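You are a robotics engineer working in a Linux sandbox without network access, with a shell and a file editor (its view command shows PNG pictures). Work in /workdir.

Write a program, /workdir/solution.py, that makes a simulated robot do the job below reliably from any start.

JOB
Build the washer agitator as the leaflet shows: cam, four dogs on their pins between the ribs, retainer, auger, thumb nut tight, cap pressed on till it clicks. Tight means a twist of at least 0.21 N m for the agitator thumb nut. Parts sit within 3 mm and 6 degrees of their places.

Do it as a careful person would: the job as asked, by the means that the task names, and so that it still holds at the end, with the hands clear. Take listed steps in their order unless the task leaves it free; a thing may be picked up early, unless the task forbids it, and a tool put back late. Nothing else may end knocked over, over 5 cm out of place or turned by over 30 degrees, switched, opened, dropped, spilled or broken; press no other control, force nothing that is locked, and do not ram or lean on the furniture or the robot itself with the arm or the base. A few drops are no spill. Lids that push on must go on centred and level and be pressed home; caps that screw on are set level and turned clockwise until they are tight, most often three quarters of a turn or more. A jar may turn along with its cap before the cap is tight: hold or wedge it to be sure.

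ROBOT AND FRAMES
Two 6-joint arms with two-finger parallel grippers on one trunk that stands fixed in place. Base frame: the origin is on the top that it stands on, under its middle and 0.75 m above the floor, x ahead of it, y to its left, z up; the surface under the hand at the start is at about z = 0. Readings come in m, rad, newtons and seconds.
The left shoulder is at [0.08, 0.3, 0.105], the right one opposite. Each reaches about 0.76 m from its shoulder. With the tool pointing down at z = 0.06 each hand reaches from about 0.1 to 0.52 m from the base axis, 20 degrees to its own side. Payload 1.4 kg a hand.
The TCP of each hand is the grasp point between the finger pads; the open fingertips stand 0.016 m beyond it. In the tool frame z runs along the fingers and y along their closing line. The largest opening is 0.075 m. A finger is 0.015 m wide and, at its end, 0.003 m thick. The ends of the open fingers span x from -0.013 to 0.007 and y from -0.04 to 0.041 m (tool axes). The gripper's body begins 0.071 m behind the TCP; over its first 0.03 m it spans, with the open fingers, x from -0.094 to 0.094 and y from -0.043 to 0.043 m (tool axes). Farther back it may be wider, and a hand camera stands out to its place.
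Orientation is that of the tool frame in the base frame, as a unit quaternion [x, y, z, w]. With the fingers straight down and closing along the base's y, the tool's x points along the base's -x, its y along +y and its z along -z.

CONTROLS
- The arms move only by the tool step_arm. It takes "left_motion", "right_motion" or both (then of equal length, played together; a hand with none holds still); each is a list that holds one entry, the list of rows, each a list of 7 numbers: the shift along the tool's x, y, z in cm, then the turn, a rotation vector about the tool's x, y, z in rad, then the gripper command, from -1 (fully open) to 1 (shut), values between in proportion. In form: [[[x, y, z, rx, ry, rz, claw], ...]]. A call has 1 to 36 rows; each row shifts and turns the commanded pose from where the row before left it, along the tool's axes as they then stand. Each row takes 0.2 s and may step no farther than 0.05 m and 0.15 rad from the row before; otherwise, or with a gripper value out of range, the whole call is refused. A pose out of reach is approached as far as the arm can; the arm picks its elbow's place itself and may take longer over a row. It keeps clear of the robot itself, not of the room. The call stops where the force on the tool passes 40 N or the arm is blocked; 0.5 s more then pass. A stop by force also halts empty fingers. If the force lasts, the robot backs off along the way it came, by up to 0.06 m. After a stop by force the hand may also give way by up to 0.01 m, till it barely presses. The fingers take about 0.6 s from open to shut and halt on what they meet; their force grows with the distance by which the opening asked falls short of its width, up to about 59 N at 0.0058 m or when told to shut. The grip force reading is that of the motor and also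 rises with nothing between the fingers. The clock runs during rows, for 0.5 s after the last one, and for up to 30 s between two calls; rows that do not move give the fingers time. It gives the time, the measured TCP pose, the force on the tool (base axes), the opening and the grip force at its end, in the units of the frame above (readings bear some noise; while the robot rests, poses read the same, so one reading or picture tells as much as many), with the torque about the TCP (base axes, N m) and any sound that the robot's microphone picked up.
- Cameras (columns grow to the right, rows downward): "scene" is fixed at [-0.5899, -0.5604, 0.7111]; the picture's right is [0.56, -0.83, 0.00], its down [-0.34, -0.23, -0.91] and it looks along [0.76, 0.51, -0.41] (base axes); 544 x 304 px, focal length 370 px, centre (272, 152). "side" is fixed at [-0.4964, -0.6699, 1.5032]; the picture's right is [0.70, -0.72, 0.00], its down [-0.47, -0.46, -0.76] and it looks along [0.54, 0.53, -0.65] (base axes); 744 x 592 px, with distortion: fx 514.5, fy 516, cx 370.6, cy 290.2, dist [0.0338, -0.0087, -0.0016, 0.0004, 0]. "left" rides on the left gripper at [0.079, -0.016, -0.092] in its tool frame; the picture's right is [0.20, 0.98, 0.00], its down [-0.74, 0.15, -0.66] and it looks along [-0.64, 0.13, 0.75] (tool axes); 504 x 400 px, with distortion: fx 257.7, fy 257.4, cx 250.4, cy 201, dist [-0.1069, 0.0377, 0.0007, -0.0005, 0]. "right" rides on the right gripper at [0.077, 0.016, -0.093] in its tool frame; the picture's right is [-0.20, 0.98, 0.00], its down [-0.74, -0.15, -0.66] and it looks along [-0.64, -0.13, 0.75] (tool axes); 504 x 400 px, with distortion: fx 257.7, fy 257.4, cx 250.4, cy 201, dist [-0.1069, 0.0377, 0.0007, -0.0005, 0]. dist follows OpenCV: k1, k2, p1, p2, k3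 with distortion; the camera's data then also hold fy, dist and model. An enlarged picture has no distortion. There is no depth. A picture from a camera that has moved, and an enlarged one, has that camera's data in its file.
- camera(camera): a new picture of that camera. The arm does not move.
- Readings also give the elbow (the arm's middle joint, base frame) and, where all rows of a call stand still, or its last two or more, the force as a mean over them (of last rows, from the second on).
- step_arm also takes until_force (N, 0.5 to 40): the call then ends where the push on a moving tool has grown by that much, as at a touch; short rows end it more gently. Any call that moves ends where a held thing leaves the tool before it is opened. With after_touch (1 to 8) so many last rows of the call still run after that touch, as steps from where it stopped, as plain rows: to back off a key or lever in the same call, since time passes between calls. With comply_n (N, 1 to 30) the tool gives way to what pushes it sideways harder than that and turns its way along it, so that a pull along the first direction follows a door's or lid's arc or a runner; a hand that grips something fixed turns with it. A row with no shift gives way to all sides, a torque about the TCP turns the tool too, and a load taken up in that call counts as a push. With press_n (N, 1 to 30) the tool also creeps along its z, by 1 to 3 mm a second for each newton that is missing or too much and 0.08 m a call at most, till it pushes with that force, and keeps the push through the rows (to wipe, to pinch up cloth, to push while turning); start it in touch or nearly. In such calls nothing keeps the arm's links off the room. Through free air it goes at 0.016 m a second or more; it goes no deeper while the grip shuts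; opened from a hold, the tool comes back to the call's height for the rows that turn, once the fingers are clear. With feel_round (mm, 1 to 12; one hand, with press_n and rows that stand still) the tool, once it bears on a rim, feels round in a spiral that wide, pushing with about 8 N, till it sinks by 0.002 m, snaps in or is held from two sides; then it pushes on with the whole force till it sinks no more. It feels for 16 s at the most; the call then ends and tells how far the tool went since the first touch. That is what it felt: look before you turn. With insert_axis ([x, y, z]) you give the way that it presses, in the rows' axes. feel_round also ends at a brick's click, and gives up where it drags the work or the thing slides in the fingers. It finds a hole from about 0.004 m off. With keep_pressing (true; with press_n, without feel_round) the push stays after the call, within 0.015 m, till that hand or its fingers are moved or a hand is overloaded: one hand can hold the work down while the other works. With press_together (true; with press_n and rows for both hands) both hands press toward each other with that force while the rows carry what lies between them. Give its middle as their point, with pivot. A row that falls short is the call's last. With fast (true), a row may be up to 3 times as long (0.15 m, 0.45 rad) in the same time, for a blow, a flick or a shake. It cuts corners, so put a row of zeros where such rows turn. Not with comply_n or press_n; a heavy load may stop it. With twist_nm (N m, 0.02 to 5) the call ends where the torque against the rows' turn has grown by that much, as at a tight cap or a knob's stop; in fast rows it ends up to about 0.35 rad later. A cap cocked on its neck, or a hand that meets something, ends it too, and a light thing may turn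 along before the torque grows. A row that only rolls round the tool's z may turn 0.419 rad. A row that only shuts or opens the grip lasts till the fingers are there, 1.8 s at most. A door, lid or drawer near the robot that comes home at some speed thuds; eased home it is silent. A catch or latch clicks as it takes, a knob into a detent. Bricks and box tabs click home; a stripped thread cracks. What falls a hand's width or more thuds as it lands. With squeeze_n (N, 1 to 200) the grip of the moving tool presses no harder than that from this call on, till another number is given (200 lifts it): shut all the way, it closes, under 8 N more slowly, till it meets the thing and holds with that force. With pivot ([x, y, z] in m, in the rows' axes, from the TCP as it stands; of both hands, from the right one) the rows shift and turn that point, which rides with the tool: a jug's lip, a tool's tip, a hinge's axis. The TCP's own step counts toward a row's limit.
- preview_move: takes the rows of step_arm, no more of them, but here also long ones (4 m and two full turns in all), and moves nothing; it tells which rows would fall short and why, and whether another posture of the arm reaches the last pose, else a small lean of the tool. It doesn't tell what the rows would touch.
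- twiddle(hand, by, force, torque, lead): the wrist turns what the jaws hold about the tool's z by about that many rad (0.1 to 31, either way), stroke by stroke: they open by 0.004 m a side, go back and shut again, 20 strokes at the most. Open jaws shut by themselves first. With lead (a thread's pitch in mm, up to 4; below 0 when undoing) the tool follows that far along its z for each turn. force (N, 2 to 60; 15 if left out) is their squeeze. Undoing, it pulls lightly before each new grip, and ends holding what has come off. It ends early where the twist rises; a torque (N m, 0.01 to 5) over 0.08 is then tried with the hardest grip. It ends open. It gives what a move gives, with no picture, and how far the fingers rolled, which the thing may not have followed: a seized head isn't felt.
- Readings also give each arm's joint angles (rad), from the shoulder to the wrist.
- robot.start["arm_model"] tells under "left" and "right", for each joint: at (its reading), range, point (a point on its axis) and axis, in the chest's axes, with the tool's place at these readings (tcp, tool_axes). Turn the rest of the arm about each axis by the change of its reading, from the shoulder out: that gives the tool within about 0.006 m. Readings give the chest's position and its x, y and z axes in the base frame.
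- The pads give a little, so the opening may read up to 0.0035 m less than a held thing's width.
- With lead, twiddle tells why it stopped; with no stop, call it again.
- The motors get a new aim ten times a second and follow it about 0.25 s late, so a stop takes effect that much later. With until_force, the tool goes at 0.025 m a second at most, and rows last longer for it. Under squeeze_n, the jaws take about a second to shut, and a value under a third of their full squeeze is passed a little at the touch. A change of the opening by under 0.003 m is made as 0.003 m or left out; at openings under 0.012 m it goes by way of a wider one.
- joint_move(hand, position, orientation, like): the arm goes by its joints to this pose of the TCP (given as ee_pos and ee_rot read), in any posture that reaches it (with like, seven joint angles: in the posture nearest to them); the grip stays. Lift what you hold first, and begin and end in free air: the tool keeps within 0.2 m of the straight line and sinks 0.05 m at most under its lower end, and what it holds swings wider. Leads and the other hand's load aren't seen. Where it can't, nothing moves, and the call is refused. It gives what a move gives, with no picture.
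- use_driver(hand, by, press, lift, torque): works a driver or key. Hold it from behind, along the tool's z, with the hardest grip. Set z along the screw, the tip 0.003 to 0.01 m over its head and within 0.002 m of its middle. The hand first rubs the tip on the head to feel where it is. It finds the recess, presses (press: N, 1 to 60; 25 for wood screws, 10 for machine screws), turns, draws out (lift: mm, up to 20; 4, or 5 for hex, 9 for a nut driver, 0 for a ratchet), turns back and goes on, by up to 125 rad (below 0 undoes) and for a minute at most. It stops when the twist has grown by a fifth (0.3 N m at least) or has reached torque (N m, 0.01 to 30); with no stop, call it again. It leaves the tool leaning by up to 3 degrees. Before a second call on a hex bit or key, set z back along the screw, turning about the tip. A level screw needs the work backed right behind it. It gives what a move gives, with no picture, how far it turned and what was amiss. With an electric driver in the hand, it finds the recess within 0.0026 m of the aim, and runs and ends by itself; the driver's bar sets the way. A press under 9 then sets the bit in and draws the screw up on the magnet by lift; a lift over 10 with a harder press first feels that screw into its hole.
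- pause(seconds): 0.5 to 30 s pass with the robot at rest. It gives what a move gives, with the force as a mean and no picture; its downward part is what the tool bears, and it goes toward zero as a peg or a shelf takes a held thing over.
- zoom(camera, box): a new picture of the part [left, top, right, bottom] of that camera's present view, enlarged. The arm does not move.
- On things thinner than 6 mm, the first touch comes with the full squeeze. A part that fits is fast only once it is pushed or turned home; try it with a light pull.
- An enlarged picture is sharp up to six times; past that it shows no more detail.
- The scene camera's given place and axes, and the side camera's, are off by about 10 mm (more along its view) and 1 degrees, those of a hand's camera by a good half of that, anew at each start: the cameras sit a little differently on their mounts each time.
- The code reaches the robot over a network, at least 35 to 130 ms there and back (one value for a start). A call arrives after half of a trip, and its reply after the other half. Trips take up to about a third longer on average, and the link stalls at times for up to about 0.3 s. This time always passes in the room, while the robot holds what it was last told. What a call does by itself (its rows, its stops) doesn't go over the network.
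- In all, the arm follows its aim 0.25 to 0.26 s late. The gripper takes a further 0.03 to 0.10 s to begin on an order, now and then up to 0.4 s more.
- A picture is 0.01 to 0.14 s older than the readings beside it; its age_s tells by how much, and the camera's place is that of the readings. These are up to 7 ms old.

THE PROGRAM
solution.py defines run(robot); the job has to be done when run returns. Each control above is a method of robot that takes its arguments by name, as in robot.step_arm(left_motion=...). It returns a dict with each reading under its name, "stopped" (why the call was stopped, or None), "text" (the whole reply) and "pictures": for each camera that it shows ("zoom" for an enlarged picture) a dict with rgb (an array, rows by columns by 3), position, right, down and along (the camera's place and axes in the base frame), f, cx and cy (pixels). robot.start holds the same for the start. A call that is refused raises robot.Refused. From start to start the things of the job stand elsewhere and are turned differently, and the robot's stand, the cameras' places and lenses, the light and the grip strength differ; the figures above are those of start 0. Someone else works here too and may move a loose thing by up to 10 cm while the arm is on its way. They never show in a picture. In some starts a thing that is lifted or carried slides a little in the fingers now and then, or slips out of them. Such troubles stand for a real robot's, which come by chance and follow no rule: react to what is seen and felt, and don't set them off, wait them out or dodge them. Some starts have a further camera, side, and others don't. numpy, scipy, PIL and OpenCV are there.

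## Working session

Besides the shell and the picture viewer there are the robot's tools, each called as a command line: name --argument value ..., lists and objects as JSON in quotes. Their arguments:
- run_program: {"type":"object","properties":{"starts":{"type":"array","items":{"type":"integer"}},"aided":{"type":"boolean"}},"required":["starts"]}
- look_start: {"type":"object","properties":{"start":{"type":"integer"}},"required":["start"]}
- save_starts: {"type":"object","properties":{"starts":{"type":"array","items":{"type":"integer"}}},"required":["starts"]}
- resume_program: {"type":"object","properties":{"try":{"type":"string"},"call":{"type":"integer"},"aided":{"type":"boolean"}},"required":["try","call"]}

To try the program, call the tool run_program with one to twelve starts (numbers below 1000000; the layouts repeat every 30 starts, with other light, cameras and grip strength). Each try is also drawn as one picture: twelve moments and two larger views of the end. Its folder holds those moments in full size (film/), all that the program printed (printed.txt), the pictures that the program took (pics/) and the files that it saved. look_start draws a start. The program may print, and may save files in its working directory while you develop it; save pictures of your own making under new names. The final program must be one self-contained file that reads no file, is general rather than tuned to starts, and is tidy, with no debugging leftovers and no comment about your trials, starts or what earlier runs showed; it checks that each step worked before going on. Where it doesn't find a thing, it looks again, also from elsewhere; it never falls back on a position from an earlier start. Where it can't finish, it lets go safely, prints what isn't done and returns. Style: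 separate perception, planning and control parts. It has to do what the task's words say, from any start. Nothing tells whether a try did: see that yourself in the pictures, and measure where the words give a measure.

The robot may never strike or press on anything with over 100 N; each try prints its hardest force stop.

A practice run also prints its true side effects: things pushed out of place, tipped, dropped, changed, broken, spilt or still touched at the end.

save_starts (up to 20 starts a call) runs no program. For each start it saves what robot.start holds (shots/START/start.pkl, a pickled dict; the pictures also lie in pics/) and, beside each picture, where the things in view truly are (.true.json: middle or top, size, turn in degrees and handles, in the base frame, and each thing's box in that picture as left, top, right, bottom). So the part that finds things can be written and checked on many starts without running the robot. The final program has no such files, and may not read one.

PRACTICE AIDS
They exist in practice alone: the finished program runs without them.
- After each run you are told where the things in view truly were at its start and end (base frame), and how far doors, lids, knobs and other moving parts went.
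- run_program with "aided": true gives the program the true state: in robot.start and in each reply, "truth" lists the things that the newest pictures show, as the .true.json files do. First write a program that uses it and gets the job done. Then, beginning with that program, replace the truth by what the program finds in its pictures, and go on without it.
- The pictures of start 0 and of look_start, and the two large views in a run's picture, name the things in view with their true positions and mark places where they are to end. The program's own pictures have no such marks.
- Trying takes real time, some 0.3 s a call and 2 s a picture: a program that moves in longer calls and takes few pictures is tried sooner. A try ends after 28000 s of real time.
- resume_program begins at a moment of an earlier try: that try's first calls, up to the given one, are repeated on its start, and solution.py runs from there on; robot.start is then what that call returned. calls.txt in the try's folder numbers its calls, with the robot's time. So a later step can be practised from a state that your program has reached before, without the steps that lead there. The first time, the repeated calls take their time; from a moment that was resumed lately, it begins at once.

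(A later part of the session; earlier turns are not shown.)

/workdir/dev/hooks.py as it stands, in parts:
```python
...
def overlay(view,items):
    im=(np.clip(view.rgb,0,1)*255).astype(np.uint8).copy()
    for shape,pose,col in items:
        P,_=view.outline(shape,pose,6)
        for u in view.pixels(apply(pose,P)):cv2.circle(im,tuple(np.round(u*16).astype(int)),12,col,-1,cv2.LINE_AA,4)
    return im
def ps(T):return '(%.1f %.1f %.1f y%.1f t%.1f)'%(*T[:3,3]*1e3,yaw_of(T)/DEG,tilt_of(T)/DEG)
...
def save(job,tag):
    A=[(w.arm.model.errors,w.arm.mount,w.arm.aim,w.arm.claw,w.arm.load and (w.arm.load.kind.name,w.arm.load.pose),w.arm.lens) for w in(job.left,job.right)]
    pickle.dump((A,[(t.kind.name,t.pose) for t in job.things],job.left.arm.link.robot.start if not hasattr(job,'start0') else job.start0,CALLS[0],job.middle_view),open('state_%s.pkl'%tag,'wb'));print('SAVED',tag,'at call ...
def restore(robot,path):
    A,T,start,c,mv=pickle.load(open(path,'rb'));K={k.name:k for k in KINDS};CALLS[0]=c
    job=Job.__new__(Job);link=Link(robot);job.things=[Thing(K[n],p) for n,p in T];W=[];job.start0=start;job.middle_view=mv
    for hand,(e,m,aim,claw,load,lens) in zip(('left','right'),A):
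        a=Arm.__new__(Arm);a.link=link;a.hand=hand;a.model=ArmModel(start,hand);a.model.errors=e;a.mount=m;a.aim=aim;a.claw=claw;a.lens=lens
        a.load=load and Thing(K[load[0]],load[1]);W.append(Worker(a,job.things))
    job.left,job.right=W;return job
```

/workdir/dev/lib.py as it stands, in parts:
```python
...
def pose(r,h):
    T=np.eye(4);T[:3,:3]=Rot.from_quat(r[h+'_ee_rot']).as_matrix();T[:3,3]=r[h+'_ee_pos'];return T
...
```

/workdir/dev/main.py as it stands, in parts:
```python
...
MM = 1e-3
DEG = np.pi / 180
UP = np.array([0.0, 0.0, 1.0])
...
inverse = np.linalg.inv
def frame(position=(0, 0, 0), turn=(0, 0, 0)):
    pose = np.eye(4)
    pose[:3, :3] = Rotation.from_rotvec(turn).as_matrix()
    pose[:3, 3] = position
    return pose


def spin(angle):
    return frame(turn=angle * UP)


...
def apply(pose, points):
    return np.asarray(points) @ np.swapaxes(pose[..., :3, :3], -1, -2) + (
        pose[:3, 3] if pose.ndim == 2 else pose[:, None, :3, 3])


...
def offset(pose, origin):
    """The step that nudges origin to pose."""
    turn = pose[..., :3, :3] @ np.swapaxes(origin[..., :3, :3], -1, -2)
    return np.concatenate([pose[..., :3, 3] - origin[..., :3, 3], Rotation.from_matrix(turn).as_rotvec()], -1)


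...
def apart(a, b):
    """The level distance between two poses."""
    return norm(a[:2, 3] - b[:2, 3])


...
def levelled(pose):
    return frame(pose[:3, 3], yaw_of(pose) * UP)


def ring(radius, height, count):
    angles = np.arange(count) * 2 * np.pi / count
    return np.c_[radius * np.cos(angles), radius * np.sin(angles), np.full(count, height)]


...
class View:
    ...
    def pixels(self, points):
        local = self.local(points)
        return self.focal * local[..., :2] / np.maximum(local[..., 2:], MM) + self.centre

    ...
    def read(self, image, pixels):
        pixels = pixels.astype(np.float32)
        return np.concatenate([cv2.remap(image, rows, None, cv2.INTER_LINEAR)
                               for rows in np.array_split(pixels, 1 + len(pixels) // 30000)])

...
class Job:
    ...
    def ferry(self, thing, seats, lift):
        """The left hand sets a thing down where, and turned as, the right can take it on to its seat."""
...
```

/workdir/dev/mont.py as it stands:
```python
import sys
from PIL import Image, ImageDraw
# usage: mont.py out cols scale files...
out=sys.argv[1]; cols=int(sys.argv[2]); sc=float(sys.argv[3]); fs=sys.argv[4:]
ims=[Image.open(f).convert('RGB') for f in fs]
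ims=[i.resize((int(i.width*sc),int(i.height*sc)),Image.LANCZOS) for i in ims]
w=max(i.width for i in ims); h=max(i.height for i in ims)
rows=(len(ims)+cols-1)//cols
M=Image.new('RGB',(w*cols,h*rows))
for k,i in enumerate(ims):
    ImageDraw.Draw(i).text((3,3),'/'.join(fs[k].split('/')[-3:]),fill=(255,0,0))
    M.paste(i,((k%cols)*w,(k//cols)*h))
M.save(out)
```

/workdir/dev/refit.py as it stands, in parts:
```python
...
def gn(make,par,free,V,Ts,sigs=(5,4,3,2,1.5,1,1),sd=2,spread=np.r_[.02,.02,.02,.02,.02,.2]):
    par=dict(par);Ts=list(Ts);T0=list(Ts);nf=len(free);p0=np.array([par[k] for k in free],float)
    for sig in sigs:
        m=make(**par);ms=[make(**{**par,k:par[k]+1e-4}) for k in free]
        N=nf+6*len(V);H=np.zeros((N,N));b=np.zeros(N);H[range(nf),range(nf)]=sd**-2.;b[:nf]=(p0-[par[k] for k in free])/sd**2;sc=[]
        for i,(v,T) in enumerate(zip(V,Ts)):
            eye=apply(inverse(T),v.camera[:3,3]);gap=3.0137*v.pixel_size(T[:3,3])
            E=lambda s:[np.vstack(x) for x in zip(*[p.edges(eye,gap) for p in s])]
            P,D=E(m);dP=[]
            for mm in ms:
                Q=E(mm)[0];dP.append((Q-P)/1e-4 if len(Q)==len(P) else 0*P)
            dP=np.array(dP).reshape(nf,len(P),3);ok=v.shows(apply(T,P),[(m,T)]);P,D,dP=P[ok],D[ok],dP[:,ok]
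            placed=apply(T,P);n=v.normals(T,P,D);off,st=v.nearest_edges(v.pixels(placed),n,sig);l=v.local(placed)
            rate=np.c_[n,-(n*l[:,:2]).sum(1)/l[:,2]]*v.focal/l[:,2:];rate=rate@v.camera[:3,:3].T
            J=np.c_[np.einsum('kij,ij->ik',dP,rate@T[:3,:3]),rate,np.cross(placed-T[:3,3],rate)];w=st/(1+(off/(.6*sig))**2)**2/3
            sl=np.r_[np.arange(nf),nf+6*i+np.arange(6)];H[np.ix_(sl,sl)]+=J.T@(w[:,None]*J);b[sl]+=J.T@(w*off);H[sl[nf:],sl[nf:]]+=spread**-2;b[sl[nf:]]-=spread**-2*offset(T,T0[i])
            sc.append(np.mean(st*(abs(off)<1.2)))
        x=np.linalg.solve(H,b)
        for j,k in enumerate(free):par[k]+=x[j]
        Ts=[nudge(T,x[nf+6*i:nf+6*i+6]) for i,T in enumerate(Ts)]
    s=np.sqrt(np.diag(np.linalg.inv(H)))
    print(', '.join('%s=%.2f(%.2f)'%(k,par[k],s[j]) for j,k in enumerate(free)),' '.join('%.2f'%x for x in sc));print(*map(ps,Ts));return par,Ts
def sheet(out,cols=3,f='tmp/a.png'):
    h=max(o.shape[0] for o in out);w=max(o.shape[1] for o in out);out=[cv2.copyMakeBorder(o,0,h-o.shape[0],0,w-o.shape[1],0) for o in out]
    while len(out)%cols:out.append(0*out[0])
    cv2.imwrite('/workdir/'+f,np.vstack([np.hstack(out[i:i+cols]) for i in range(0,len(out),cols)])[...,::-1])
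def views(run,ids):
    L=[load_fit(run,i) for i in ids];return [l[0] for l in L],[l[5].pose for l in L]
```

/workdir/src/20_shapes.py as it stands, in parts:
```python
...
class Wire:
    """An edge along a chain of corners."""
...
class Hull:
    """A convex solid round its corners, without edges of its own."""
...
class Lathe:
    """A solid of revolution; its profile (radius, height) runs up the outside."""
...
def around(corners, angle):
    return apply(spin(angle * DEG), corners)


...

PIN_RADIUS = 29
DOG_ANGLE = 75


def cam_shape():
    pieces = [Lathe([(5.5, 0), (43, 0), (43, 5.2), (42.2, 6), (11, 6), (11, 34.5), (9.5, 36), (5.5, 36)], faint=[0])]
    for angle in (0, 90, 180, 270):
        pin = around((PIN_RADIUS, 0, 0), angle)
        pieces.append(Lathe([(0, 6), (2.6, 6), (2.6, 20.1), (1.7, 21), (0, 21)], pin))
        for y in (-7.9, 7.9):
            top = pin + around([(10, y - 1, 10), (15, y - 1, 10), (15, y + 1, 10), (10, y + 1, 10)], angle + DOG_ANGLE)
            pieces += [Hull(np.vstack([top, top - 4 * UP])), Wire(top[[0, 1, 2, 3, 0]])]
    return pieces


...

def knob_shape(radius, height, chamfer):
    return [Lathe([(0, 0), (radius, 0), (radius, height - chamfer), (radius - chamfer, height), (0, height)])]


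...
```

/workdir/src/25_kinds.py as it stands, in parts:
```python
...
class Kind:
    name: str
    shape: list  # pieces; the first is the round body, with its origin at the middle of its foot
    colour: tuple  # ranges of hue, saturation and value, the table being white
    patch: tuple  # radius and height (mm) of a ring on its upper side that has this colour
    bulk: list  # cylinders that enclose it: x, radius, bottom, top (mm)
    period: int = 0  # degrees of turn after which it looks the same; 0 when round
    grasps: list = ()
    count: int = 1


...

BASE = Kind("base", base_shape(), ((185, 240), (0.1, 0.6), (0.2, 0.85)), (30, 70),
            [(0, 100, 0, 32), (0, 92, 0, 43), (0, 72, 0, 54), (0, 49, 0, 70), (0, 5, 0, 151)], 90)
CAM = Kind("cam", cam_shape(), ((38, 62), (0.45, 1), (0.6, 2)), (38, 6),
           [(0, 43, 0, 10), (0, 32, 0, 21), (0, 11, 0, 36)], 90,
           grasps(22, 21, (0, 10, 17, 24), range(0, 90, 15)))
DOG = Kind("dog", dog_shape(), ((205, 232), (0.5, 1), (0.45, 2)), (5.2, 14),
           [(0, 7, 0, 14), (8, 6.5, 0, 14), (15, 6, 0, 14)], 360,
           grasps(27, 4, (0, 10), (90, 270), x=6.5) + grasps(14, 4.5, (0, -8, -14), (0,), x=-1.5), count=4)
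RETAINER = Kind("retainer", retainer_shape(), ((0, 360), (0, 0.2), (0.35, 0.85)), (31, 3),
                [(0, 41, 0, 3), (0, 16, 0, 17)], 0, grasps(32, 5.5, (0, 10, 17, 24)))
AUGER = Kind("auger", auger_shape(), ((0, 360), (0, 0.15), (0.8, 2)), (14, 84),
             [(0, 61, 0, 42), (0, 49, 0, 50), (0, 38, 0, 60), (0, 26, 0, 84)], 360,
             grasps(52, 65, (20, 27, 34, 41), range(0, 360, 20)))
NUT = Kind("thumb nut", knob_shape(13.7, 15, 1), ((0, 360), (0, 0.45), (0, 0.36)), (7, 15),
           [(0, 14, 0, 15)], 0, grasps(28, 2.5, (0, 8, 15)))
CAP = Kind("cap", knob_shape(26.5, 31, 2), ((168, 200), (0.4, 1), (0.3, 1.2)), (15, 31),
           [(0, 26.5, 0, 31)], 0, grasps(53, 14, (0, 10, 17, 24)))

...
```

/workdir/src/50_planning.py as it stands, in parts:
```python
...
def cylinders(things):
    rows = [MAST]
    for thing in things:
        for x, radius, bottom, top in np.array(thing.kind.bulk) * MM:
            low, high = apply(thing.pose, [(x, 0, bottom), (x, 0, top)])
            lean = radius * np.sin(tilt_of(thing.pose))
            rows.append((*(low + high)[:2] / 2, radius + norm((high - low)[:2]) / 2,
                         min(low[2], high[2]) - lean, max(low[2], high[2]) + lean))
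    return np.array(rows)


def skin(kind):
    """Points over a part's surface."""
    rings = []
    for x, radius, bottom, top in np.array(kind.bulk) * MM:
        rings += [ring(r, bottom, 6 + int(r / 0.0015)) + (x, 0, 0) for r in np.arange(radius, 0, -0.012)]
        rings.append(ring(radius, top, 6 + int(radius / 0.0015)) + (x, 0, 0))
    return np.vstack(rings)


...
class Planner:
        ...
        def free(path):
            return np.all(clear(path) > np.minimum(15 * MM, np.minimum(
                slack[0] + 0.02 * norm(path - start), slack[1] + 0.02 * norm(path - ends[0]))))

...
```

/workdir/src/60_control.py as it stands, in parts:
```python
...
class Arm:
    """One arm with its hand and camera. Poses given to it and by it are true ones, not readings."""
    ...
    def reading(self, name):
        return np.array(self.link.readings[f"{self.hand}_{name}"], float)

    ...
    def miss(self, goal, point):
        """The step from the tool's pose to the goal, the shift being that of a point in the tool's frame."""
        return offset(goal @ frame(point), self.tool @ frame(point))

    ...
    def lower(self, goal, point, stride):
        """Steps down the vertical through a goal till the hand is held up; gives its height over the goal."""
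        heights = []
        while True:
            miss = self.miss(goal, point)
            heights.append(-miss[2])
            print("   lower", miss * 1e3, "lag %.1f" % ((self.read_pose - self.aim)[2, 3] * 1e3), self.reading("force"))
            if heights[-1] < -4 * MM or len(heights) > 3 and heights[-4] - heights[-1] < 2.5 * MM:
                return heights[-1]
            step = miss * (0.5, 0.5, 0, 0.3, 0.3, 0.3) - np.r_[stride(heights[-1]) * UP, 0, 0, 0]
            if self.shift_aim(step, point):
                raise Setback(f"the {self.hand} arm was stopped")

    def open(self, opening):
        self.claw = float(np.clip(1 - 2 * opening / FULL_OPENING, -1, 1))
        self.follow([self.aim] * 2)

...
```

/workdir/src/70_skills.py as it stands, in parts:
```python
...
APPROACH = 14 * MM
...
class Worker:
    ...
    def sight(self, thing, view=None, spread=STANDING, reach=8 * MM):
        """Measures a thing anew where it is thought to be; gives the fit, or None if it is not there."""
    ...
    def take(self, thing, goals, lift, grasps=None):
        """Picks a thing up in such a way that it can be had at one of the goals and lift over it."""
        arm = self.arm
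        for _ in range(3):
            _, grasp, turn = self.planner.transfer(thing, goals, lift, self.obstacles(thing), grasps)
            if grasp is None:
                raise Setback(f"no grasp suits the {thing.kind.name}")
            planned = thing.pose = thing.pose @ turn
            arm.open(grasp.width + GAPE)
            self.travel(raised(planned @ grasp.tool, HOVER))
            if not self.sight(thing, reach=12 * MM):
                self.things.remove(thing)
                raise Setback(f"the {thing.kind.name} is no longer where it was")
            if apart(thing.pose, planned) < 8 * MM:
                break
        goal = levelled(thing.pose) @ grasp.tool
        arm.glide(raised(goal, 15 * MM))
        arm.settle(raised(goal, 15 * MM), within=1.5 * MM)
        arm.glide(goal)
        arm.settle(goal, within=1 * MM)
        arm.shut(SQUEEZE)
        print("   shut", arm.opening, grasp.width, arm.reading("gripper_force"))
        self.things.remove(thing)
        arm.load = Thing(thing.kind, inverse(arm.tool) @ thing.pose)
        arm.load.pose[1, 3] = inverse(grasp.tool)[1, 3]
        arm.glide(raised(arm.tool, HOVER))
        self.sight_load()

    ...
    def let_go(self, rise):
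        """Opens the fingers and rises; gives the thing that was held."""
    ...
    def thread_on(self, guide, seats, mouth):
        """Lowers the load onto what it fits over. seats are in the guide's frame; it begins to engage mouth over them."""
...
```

View /workdir/tmp/a.png

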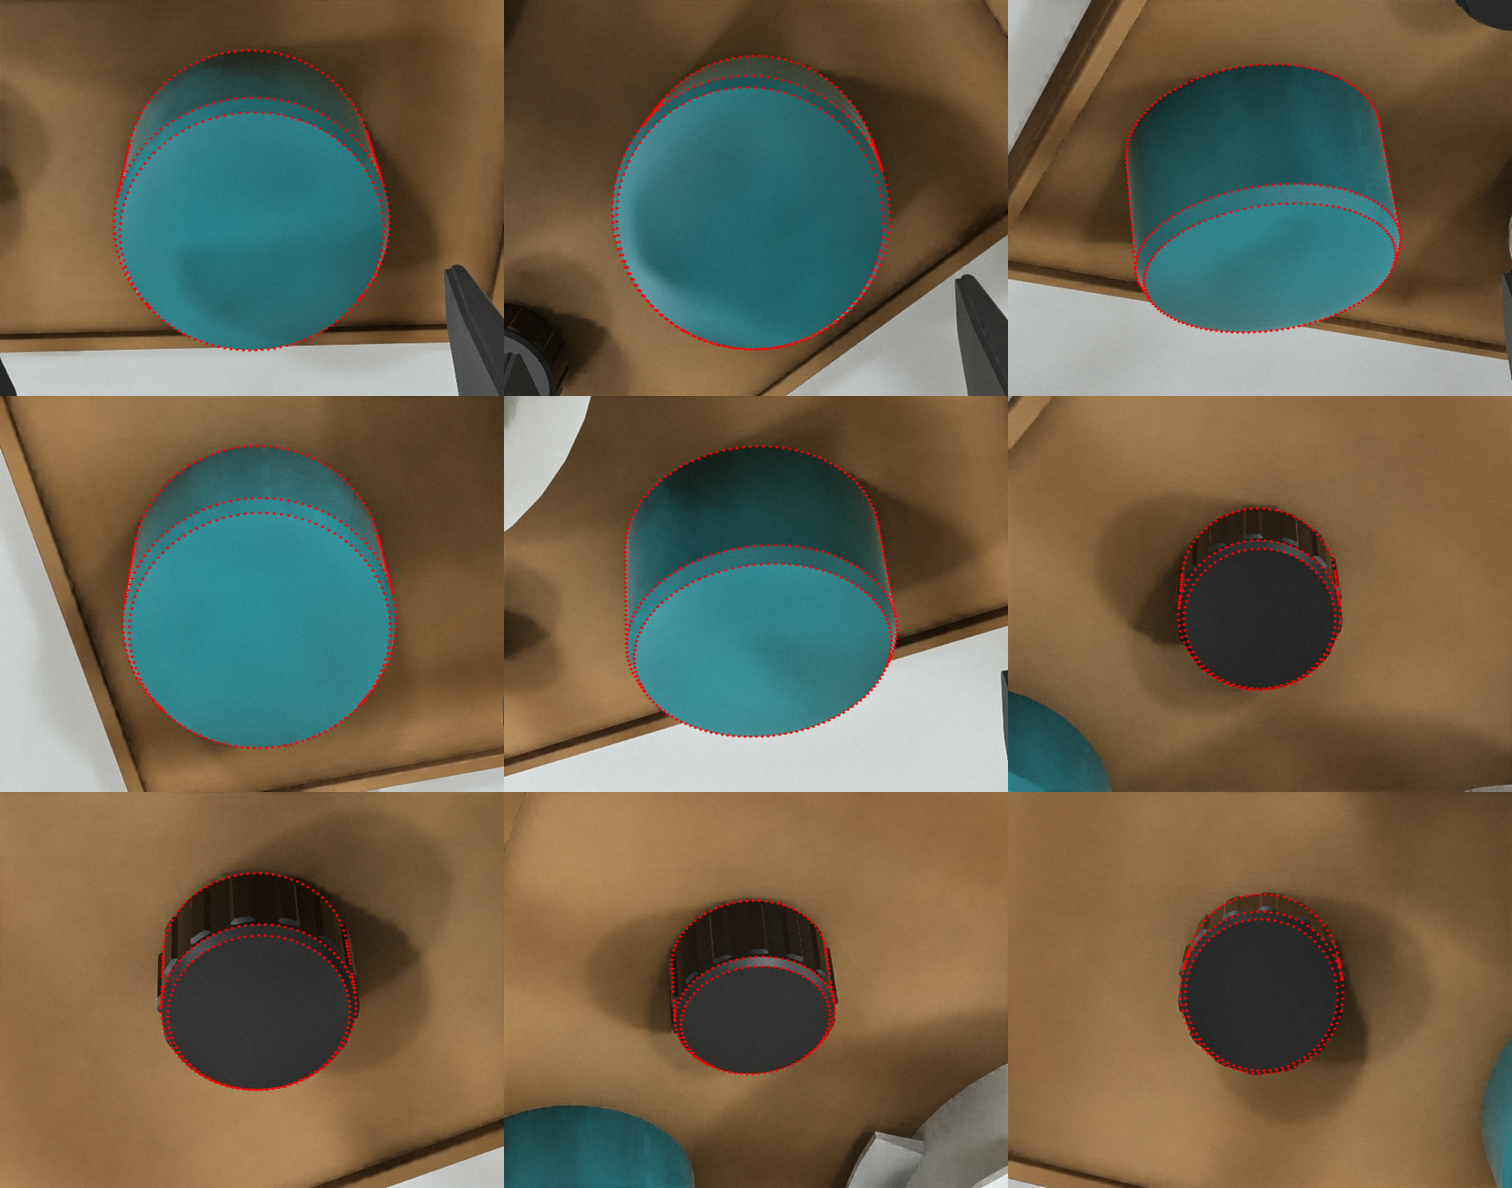

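```bash
cd /workdir && python3 - <<'EOF'
import re
def sub(f,a,b,n=1):
    s=open(f).read();assert a in s,(f,a);open(f,'w').write(s.replace(a,b) if n==0 else s.replace(a,b,n))
sub('src/20_shapes.py','''def knob_shape(radius, height, chamfer):
    return [Lathe([(0, 0), (radius, 0), (radius, height - chamfer), (radius - chamfer, height), (0, height)])]
''','''def nut_shape():
    return [Lathe([(0, 0.9), (13.5, 0.9), (13.5, 13.9), (12.6, 15), (0, 15)])]


def cap_shape():
    return [Lathe([(0, 0), (26, 0), (26, 25.5), (24.6, 28.5), (0, 30.5)])]
''')
sub('src/20_shapes.py','''PIN_RADIUS = 29
DOG_ANGLE = 75
''','''DOG_SEATS = np.array([spin(angle * DEG) @ frame((29 * MM, 0, 6 * MM), 75 * DEG * UP) for angle in (0, 90, 180, 270)])


def by_each_pin(corners):
    """Corners given in a seated dog's frame, in the cam's frame."""
    return apply(DOG_SEATS, np.array(corners) * MM) / MM
''')
sub('src/20_shapes.py','''    for angle in (0, 90, 180, 270):
        pin = around((PIN_RADIUS, 0, 0), angle)
        pieces.append(Lathe([(0, 6), (2.6, 6), (2.6, 20.1), (1.7, 21), (0, 21)], pin))
        for y in (-7.9, 7.9):
            top = pin + around([(10, y - 1, 10), (15, y - 1, 10), (15, y + 1, 10), (10, y + 1, 10)], angle + DOG_ANGLE)
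            pieces += [Hull(np.vstack([top, top - 4 * UP])), Wire(top[[0, 1, 2, 3, 0]])]
    return pieces
''','''    pieces += [Lathe([(0, 0), (2.6, 0), (2.6, 14.1), (1.7, 15), (0, 15)], pin) for pin, in by_each_pin([(0, 0, 0)])]
    for y in (-7.9, 7.9):
        for rib in by_each_pin([(10, y - 1, 4), (15, y - 1, 4), (15, y + 1, 4), (10, y + 1, 4)]):
            pieces += [Hull(np.vstack([rib, rib - 4 * UP])), Wire(rib[[0, 1, 2, 3, 0]])]
    return pieces
''')
f='src/25_kinds.py'
sub(f,'x, radius, bottom, top (mm)','x, y, radius, bottom, top (mm)')
sub(f,'''BASE = Kind(''','''def stack(*tiers):
    """Coaxial cylinders from the foot up, each given by its radius and top."""
    return [(0, 0, radius, 0, top) for radius, top in tiers]


BASE = Kind(''')
sub(f,'[(0, 100, 0, 32), (0, 92, 0, 43), (0, 72, 0, 54), (0, 49, 0, 70), (0, 5, 0, 151)]','stack((100, 32), (92, 43), (72, 54), (49, 70), (5, 151))')
sub(f,'[(0, 43, 0, 10), (0, 32, 0, 21), (0, 11, 0, 36)], 90,\n           grasps','stack((43, 6), (11, 36)) + [(x, y, 2.6, 6, z) for x, y, z in np.vstack(\n               by_each_pin([(0, 0, 15), (12.5, -7.9, 4), (12.5, 7.9, 4)]))],\n           90, grasps')
sub(f,'[(0, 7, 0, 14), (8, 6.5, 0, 14), (15, 6, 0, 14)]','[(0, 0, 7, 0, 14), (8, 0, 6.5, 0, 14), (15, 0, 6, 0, 14)]')
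sub(f,'[(0, 41, 0, 3), (0, 16, 0, 17)]','stack((41, 3), (16, 17))')
sub(f,'[(0, 61, 0, 42), (0, 49, 0, 50), (0, 38, 0, 60), (0, 26, 0, 84)]','stack((61, 42), (49, 50), (38, 60), (26, 84))')
sub(f,'knob_shape(13.7, 15, 1)','nut_shape()');sub(f,'[(0, 14, 0, 15)]','stack((14, 15))')
sub(f,'knob_shape(26.5, 31, 2)','cap_shape()');sub(f,'[(0, 26.5, 0, 31)]','stack((26.5, 31))')
f='src/50_planning.py'
sub(f,'''        for x, radius, bottom, top in np.array(thing.kind.bulk) * MM:
            low, high = apply(thing.pose, [(x, 0, bottom), (x, 0, top)])''','''        for x, y, radius, bottom, top in np.array(thing.kind.bulk) * MM:
            low, high = apply(thing.pose, [(x, y, bottom), (x, y, top)])''')
sub(f,'''    for x, radius, bottom, top in np.array(kind.bulk) * MM:
        rings += [ring(r, bottom, 6 + int(r / 0.0015)) + (x, 0, 0) for r in np.arange(radius, 0, -0.012)]
        rings.append(ring(radius, top, 6 + int(radius / 0.0015)) + (x, 0, 0))''','''    for x, y, radius, bottom, top in np.array(kind.bulk) * MM:
        rings += [ring(r, bottom, 6 + int(r / 0.0015)) + (x, y, 0) for r in np.arange(radius, 0, -0.012)]
        rings.append(ring(radius, top, 6 + int(radius / 0.0015)) + (x, y, 0))''')
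sub('src/60_control.py','''            print("   lower", miss * 1e3, "lag %.1f" % ((self.read_pose - self.aim)[2, 3] * 1e3), self.reading("force"))\n''','')
sub('src/70_skills.py','''        print("   shut", arm.opening, grasp.width, arm.reading("gripper_force"))\n''','')
EOF
cat >> dev/hooks.py <<'EOF'

import builtins
_out=[None]
def log(*a):
    if _out[0] is None:_out[0]=open('log.txt','a',buffering=1)
    builtins.print(*a,file=_out[0])
print=log
def say(*a):log(*a);builtins.print(*a)
main.print=say
_shift=Arm.shift_aim
def shift_(self,step,point,**k):
    r=_shift(self,step,point,**k);fr=sys._getframe(1)
    if fr.f_code.co_name!='settle' and 'goal' in fr.f_locals:
        m=self.miss(fr.f_locals['goal'],point);log('   c%d'%CALLS[0],fr.f_code.co_name,m*1e3,'lag',offset(self.read_pose,self.aim)[:3]*1e3,'F',self.reading('force'))
    return r
Arm.shift_aim=shift_
_shut=Arm.shut
def shut_(self,*a,**k):
    r=_shut(self,*a,**k);log('   c%d shut %.1f mm %.0f N'%(CALLS[0],self.opening*1e3,self.reading('gripper_force')));return r
Arm.shut=shut_
EOF
cat > solution.py <<'EOF'
import sys; sys.path.insert(0,'/workdir/dev')
from hooks import *
def run(robot):
    job=restore(robot,'/workdir/runs/014_start0/state_cam.pkl');R=job.right;get=lambda k:[t for t in job.things if t.kind is k]
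    cam=get(CAM)[0];free=list(range(4))
    for n,dog in enumerate(get(DOG)[:3]):
        seats=levelled(cam.pose)@DOG_SEATS[free]
        dog=job.ferry(dog,seats,.015+APPROACH);save(job,'dog%dferried'%n)
        R.take(dog,seats,.015+APPROACH);save(job,'dog%dheld'%n)
        say('height',R.thread_on(cam,DOG_SEATS[free],.015))
        dog=R.let_go(.04);R.sight(dog);R.sight(cam)
        k=min(free,key=lambda k:apart(cam.pose@DOG_SEATS[k],dog.pose));free.remove(k)
        say(k,ps(inverse(cam.pose@DOG_SEATS[k])@dog.pose));save(job,'dog%d'%n)
EOF
sh dev/build.sh; python3 -c "import solution"
```

```text
(no output)
```

resume_program --try "014_start0" --call 170

```text
start 0: the program crashed; ended at 477 s after 165 calls; force stops 0; side effects: ag dog0 is still touched; picture: runs/015_start0/film.png
truly, at the start (base frame, m): agitator base middle [0.231, -0.101, 0.076], turned 102.0 degrees; agitator cam middle [0.269, 0.341, 0.026], turned -83.0 degrees; agitator dog middle [0.362, 0.372, 0.015], turned 7.0 degrees; agitator dog middle [0.369, 0.321, 0.015], turned 7.0 degrees; agitator dog middle [0.375, 0.269, 0.015], turned 7.0 degrees; agitator dog middle [0.382, 0.207, 0.015], turned -155.0 degrees; dog retainer middle [0.283, 0.225, 0.017], turned -83.0 degrees; agitator auger middle [0.341, -0.356, 0.05], turned -100.0 degrees; agitator thumb nut middle [0.294, -0.453, 0.016], turned 180.0 degrees; agitator cap middle [0.364, -0.474, 0.024], turned -100.0 degrees; dog parts board middle [0.32, 0.288, 0.006], turned -83.0 degrees; spray bottle middle [0.544, -0.332, 0.135], turned 21.0 degrees; spray bottle trigger middle [0.51, -0.345, 0.225], turned to -0.0 degrees (shut 0.0, open 20.0); auger parts board middle [0.334, -0.395, 0.006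], turned -100.0 degrees; dish sponge middle [0.619, 0.249, 0.016]; carrot top middle [0.605, -0.475, 0.012], turned -154.0 degrees
truly, at the end (base frame, m): agitator base middle [0.231, -0.101, 0.076], turned 102.0 degrees; agitator cam middle [0.231, -0.101, 0.09], turned 156.0 degrees; agitator dog middle [0.144, 0.065, 0.034], turned 59.0 degrees; agitator dog middle [0.369, 0.321, 0.015], turned 7.0 degrees; agitator dog middle [0.238, -0.071, 0.085], turned 140.0 degrees; agitator dog middle [0.262, -0.108, 0.085], turned 50.0 degrees; dog retainer middle [0.283, 0.225, 0.017], turned -83.0 degrees; agitator auger middle [0.341, -0.356, 0.05], turned -100.0 degrees; agitator thumb nut middle [0.294, -0.453, 0.016], turned 180.0 degrees; agitator cap middle [0.364, -0.474, 0.024], turned -100.0 degrees; dog parts board middle [0.32, 0.288, 0.006], turned -83.0 degrees; dish sponge middle [0.619, 0.249, 0.016]; washing machine agitator leaflet middle [0.588, -0.043, 0.133], turned -86.0 degrees
truly, parts that move: spray bottle trigger turns from 0 (shut) to 20 (open) degrees: -0 at the start, -0 to -0 on the way, -0 at the end
height -0.002148594133298737
1 (-0.4 -0.3 -1.3 y-0.3 t0.1)
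height 0.011642289958973415
0 (-0.2 1.4 11.6 y0.1 t0.8)
Traceback (most recent call last):
  File "solution.py", line 10, in run
    say('height',R.thread_on(cam,DOG_SEATS[free],.015))
                 ~~~~~~~~~~~^^^^^^^^^^^^^^^^^^^^^^^^^^
  File "/workdir/dev/main.py", line 1134, in thread_on
    self.travel(tool_at(mouth + APPROACH))
    ~~~~~~~~~~~^^^^^^^^^^^^^^^^^^^^^^^^^^^
  File "/workdir/dev/main.py", line 966, in travel
    path = self.planner.route(self.arm.joints, goal, self.body(), self.obstacles())
  File "/workdir/dev/main.py", line 770, in route
    raise Setback("no free way for the arm")
main.Setback: no free way for the arm
```

```bash
cd /workdir && cut -c1-150 runs/015_start0/log.txt; ls runs/015_start0/fits | wc -l
```

```text
  #1 c174 dog 0.62 (377.9 270.5 6.5 y8.3 t0.3) d [-5.9 -1.7  4.2] [-0.2 -0.3  0.9] 1.7s
   c179 shut 25.9 mm 22 N
  #2 c181 dog 0.64 (1.2 -6.6 20.6 y90.3 t178.5) d [ 0.3 -0.1  0.2] [0.  1.5 0.3] 0.5s
  #3 c183 dog 0.61 (1.0 -6.7 20.9 y90.4 t178.5) d [-0.2 -0.   0.3] [ 0.3 -0.   0.2] 0.5s
   c185 lower [-0.9  0.5 -7.1 10.1 -3.1 -5.2] lag [ 1.7 -1.3  3.5] F [0.8 0.6 1.2]
   c186 lower [ 0.1  1.  -5.   6.5 -2.3 -5.4] lag [ 1.2 -1.9  3.9] F [ 0.4 -0.7  2.4]
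   c187 lower [ 0.3  0.4 -2.9  5.   0.3 -1. ] lag [ 0.9 -1.8  4.3] F [0.3 0.1 2.2]
   c188 lower [ 0.3  0.2 -0.3  5.   0.3 -1. ] lag [ 0.8 -1.8  4.2] F [0.5 0.3 1. ]
   c189 lower [ 0.2  0.2  0.   5.   0.4 -1. ] lag [ 0.8 -1.9  6.4] F [0.8 0.6 5. ]
   c190 lower [ 0.2  0.2  0.3  2.5 -1.   0.9] lag [ 0.7 -1.9  8.6] F [-1.3  3.1  5.5]
   c191 lower [-0.2 -0.   0.4  4.4 -1.5 -0.9] lag [ 1.  -1.8 10.9] F [-0.4  0.3  6.8]
SAVED dog0ferried at call 195
  #4 c198 dog 0.71 (140.3 63.0 -0.6 y60.7 t0.2) d [-9.8  2.4 -0.7] [0.2 0.2 0.4] 1.8s
  #5 c201 dog 0.66 (139.9 63.4 -0.1 y60.8 t0.2) d [-0.4  0.4  0.5] [0.2 0.1 0.2] 1.7s
   c210 shut 25.8 mm 22 N
  c211 SHORT right [  1.4  -1.8  -7.2 -17.    6.3  -2. ] [70.5 23.6 93.3 64.7 90.7 98.5] [70.8 22.6 93.1 64.9 90.6 98.7] (143.2 65.1 55.5 y152.1 t179.
  #6 c212 dog 0.64 (0.1 -6.9 18.7 y90.0 t179.5) d [-0.3 -0.4  0. ] [ 0.3  0.1 -0.1] 0.6s
SAVED dog0held at call 212
  #7 c217 dog 0.83 (0.0 -7.1 19.1 y89.8 t178.4) d [-0.1 -0.2  0.4] [-0.2  1.2 -0.1] 0.1s
  #8 c217 cam 0.74 (234.0 -98.2 70.0 y-25.5 t0.4) d [-2.   0.2  0.2] [0.3 0.2 0.5] 0.3s
  #9 c220 dog 0.86 (-0.2 -7.1 19.4 y89.6 t178.1) d [-0.2  0.   0.3] [-0.1  0.3 -0.2] 0.1s
  #10 c220 cam 0.72 (234.3 -97.9 70.1 y-25.5 t0.4) d [0.3 0.3 0.2] [ 0.4  0.1 -0. ] 0.2s
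   c222 lower [ -0.1  -0.  -16.    3.5  -3.9  -0.5] lag [ 3.1 -0.9 -0.7] F [2.4 1.2 0.5]
   c223 lower [  0.7   0.1 -12.9   5.4  -3.1  -0.5] lag [ 2.3 -0.9 -1.3] F [3.1 1.4 1. ]
   c224 lower [ -0.4  -1.  -11.4  -0.8   0.7  -0.5] lag [ 3.1  0.  -0.3] F [1.6 1.5 1.2]
   c225 lower [ 0.3  0.3 -7.1  1.9 -0.2 -0.4] lag [ 2.6 -0.7 -2.1] F [1.9 1.7 1.2]
   c226 lower [-0.1 -0.8 -6.4 -0.8  0.7 -0.5] lag [ 2.8  0.2 -0.3] F [2.3 1.7 0.2]
   c227 lower [ 0.2 -0.1 -3.9  1.8 -0.3 -0.5] lag [ 2.6 -0.1 -0.3] F [2.8 3.4 1. ]
   c228 lower [ 0.3 -0.4 -1.4 -0.8  0.7 -0.5] lag [ 2.5  0.3 -0.3] F [1.6 1.1 0.7]
   c229 lower [ 0.5  0.2  1.9 -0.8  0.8 -0.5] lag [ 2.1 -0.1 -1.1] F [1.6 1.3 1.3]
   c230 lower [ 0.3  0.3  2.  -0.8  0.7 -0.5] lag [ 2.1 -0.3  1.3] F [1.4 2.7 2.7]
   c231 lower [ 0.6 -0.   2.  -5.2  5.3 -0.5] lag [ 1.5 -0.2  3.8] F [3.2 2.8 4.9]
   c232 lower [ 0.2  0.1  2.1 -5.2  5.3 -0.5] lag [ 1.6 -0.4  6.1] F [2.9 2.  6.2]
height -0.002148594133298737
  #11 c235 dog 0.69 (245.9 -71.9 75.1 y141.3 t0.3) d [-0.6 -0.   1.2] [0.2 0.1 1.7] 0.8s
  #12 c236 cam 0.72 (233.9 -98.5 70.3 y-23.4 t0.3) d [-0.4 -0.6  0.2] [0.3 0.2 2.1] 0.4s
1 (-0.4 -0.3 -1.3 y-0.3 t0.1)
SAVED dog0 at call 236
  #13 c240 dog 0.68 (397.4 211.6 7.7 y-155.0 t0.4) d [-0.5 -1.3 -0.5] [-0.4 -0.  -0.2] 1.5s
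   c245 shut 25.9 mm 22 N
  #14 c247 dog 0.65 (-0.2 6.8 19.2 y-89.8 t179.3) d [-0.5  0.3  0.6] [-0.1 -0.3  0.1] 0.4s
  #15 c249 dog 0.64 (-0.4 6.8 19.4 y-89.9 t179.2) d [-0.2  0.1  0.2] [-0.1 -0.1 -0.1] 0.5s
   c251 lower [-1.2  1.1 -6.4  8.4  2.8  0.8] lag [ 2.1 -1.9  2.9] F [ 0.3 -0.7  1. ]
   c252 lower [-0.7  0.1 -3.5  8.4  2.8  0.8] lag [ 2.1 -1.3  2.5] F [1.7 0.3 1.3]
   c253 lower [ 0.2 -0.8 -0.7 -2.6 -0.   1. ] lag [ 1.7 -0.6  2.3] F [ 1.4 -1.5  2.3]
   c254 lower [ 0.1 -0.8 -0.6 -2.6 -0.   1. ] lag [ 1.7 -0.2  4.7] F [ 0.5 -0.1  3.6]
   c255 lower [ 0.3 -0.5 -0.4 -2.6  0.   1.1] lag [ 1.4 -0.1  7. ] F [0.3 0.9 4. ]
   c256 lower [ 0.1 -0.5 -0.4 -2.6  0.   1.1] lag [1.5 0.2 9.5] F [0.3 0.4 6.5]
SAVED dog1ferried at call 260
  #16 c263 dog 0.61 (140.1 65.8 0.2 y-149.2 t0.1) d [-10.1   4.3  -0.9] [-0.1  0.1  0.7] 1.7s
  #17 c266 dog 0.60 (140.5 67.1 -1.4 y-149.0 t0.3) d [ 0.4  1.3 -1.6] [-0.3  0.1  0.1] 1.5s
   c274 shut 25.9 mm 23 N
  c275 SHORT right [  2.1  -1.3  -7.9 -16.9   2.5   1.7] [ 82.1  31.9  81.4  68.2  90.5 -40.1] [ 82.4  30.9  80.9  68.6  90.6 -39.7] (138.3 62.4 56.2 
  #18 c276 dog 0.60 (0.2 -7.1 19.2 y89.7 t179.5) d [ 1.2 -0.6 -0.5] [-0.   0.2 -0.2] 0.4s
SAVED dog1held at call 276
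  #19 c281 dog 0.85 (0.2 -7.1 19.2 y89.7 t179.1) d [ 0. -0.  0.] [-0.   0.5 -0.1] 0.1s
  #20 c281 cam 0.72 (232.9 -99.4 69.7 y-23.3 t0.4) d [-1.  -1.  -0.6] [-0.2  0.3  0.1] 0.2s
  #21 c284 dog 0.89 (0.1 -7.2 19.3 y89.6 t179.2) d [-0.1 -0.   0.1] [-0.1 -0.2 -0.1] 0.1s
  #22 c284 cam 0.72 (232.2 -99.0 69.6 y-23.3 t0.5) d [-0.7  0.4 -0.1] [-0.2  0.5 -0. ] 0.2s
   c287 lower [  0.1  -0.4 -16.3   1.2  -0.7  -1.9] lag [3.1 0.  0.7] F [0.6 0.3 1.1]
   c288 lower [ -0.2   0.5 -12.9   0.6  -2.6  -0. ] lag [ 3.5 -0.7 -0.2] F [3.6 2.4 2.4]
   c289 lower [  0.4   0.  -12.1  -1.9   2.4  -2. ] lag [ 2.9 -0.5  1.6] F [3.6 1.2 3.8]
   c290 lower [  0.3   0.  -12.   -1.9   2.4  -2. ] lag [ 2.7 -0.5  3.9] F [2.1 1.3 2.9]
   c291 lower [  0.1   0.2 -11.6  -1.2   4.3  -0.1] lag [ 2.7 -0.7  6.1] F [3.4 2.4 8.1]
height 0.011642289958973415
  #23 c294 dog 0.38 (259.2 -110.3 79.1 y52.2 t0.2) d [ 0.5  0.4 -8.2] [-0.1 -0.2  0.5] 0.7s
  #24 c295 cam 0.70 (233.1 -99.9 69.9 y-23.4 t0.6) d [ 1.  -0.9  0.3] [-0.1  0.6 -0.1] 0.3s
0 (-0.2 1.4 11.6 y0.1 t0.8)
SAVED dog1 at call 295
  #25 c299 dog 0.60 (364.7 373.9 6.6 y8.4 t0.3) d [-4.2 -4.2  4.5] [-0.1 -0.3  1.6] 1.6s
   c305 shut 25.9 mm 23 N
  #26 c307 dog 0.67 (0.6 -6.6 18.5 y90.5 t178.3) d [ 0.3 -0.1  0.1] [-0.   1.7  0.4] 0.4s
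  #27 c309 dog 0.62 (0.2 -6.7 19.0 y90.7 t178.3) d [-0.3 -0.   0.5] [0.4 0.  0.2] 0.4s
   c311 lower [-1.1  0.  -5.7 -0.8 -0.8  1.5] lag [ 2.6 -0.9  2.2] F [ 1.  -1.5  0.4]
   c312 lower [-1.2  0.3 -4.4  1.6  0.6  1.5] lag [ 3.3 -1.1  3.3] F [ 0.4 -0.2  1.3]
   c313 lower [ 0.  -0.3 -0.8  1.8  0.6  1.6] lag [ 2.7 -0.6  2.3] F [1.2 0.  0.2]
   c314 lower [-0.1  0.2  0.1  1.8  0.6  1.6] lag [ 2.8 -1.   3.9] F [1.3 0.3 3.3]
   c315 lower [-0.1  0.3  0.2  1.8  0.6  1.6] lag [ 2.8 -1.2  6.3] F [0.2 0.  5.4]
   c316 lower [-0.1  0.3  0.4  1.8  0.5  1.5] lag [ 2.9 -1.3  8.6] F [1.  0.  7.3]
SAVED dog2ferried at call 320
  #28 c323 dog 0.70 (140.5 62.9 -0.6 y60.5 t0.3) d [-10.    3.   -0.5] [0.3 0.1 0.4] 1.6s
  #29 c326 dog 0.67 (140.8 63.0 -0.8 y60.5 t0.1) d [ 0.3  0.1 -0.2] [0.1 0.1 0.1] 1.6s
   c333 shut 26.0 mm 20 N
  c334 SHORT right [  1.   -2.5  -7.5 -17.    6.3  -2. ] [70.2 23.4 93.5 64.5 90.4 98.6] [70.4 22.5 93.  64.9 90.4 98.8] (145.0 65.7 56.6 y151.6 t179.
  #30 c335 dog 0.64 (-0.3 -7.0 20.0 y89.7 t179.8) d [-1.  -0.5 -0.4] [ 0.2 -0.  -0.1] 0.4s
SAVED dog2held at call 335
60
```

```bash
cd /workdir && python3 dev/mont.py tmp/a.png 3 1 runs/015_start0/fits/{001,002,009,010,011,012,021,022,023}.jpg
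```

```text
(no output)
```

View /workdir/tmp/a.png

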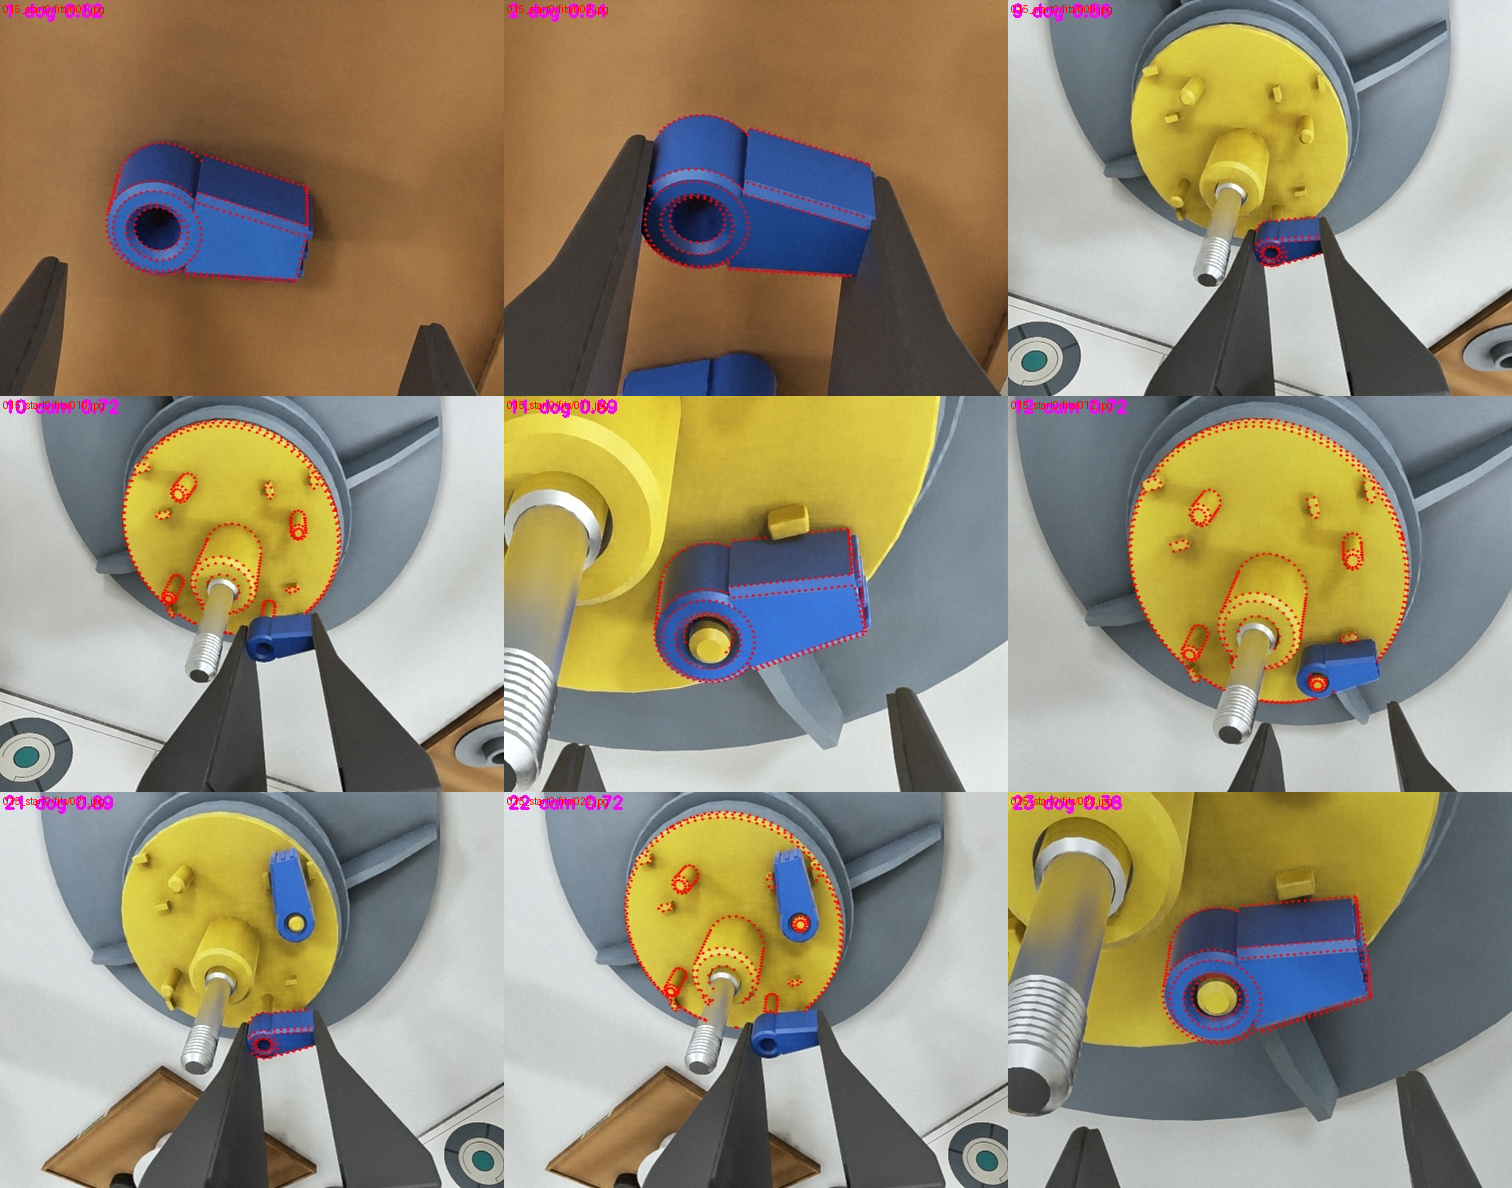

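```bash
cd /workdir && sed -i 's/H\[sl\[nf:\],sl\[nf:\]\]+=spread\*\*-2;b\[sl\[nf:\]\]-=spread\*\*-2\*offset(T,T0\[i\])/sp=getattr(v,"spread",spread);H[sl[nf:],sl[nf:]]+=sp**-2;b[sl[nf:]]-=sp**-2*offset(T,T0[i])/' dev/refit.py && cat > tmp/t.py <<'EOF'
import sys;sys.path.insert(0,'/workdir/dev')
from refit import *
run='runs/015_start0'
ids=[11,23,1,2,3,4,6,13,14,16,18,25,26,28,30]
V,Ts=views(run,ids);C,Cs=views(run,[12,24])
for i,k in((0,1),(1,0)):
    Ts[i]=Cs[i]@DOG_SEATS[k];V[i].spread=np.r_[.001,.001,.00005,.003,.003,.1]
def dog(R,H,c,cz,hr,hc,x0,w0,x1,w1,ins,zl,zh,zt,x2,zr):
    tail=lambda z,i=0,x=x1:[(x0,i-w0,z),(x,i-w1,z),(x,w1-i,z),(x0,w0-i,z)]
    low,high,top=tail(zl),tail(zh),tail(zt,ins,x2)
    return [Lathe([(hr,0),(R-c,0),(R,zr),(R,H-cz),(R-c,H),(hr+hc,H),(hr,H-cz)],faint=[0,1]),Hull(low+high+top),Wire(low),Wire(high[:2]),Wire(high[2:]),Wire(top),Wire([low[1],high[1]]),Wire([low[2],high[2]])]
p=dict(R=7,H=14,c=1,cz=1,hr=3.2,hc=1,x0=4.5,w0=6.4,x1=20,w1=4.4,ins=1,zl=1,zh=13,zt=14,x2=20,zr=1)
p,Ts=gn(dog,p,[k for k in p if k!='H'],V,Ts,sigs=(4,3,3,2,2,1.5,1.5,1,1),sd=.5)
print([ps(inverse(Cs[i]@DOG_SEATS[k])@Ts[i]) for i,k in((0,1),(1,0))])
out=[]
for v,T in list(zip(V,Ts))[:9]:
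    im=overlay(v,[(dog(**p),T,(255,0,0))]);u=v.pixels(apply(T,[.0065,0,.007])).astype(int);x=np.clip(u[0]-140,0,224);y=np.clip(u[1]-110,0,176)
    out.append(cv2.resize(im[y:y+220,x:x+280],None,fx=1.8,fy=1.8,interpolation=cv2.INTER_CUBIC))
sheet(out)
EOF
python3 tmp/t.py
```

```text
(no output)
```

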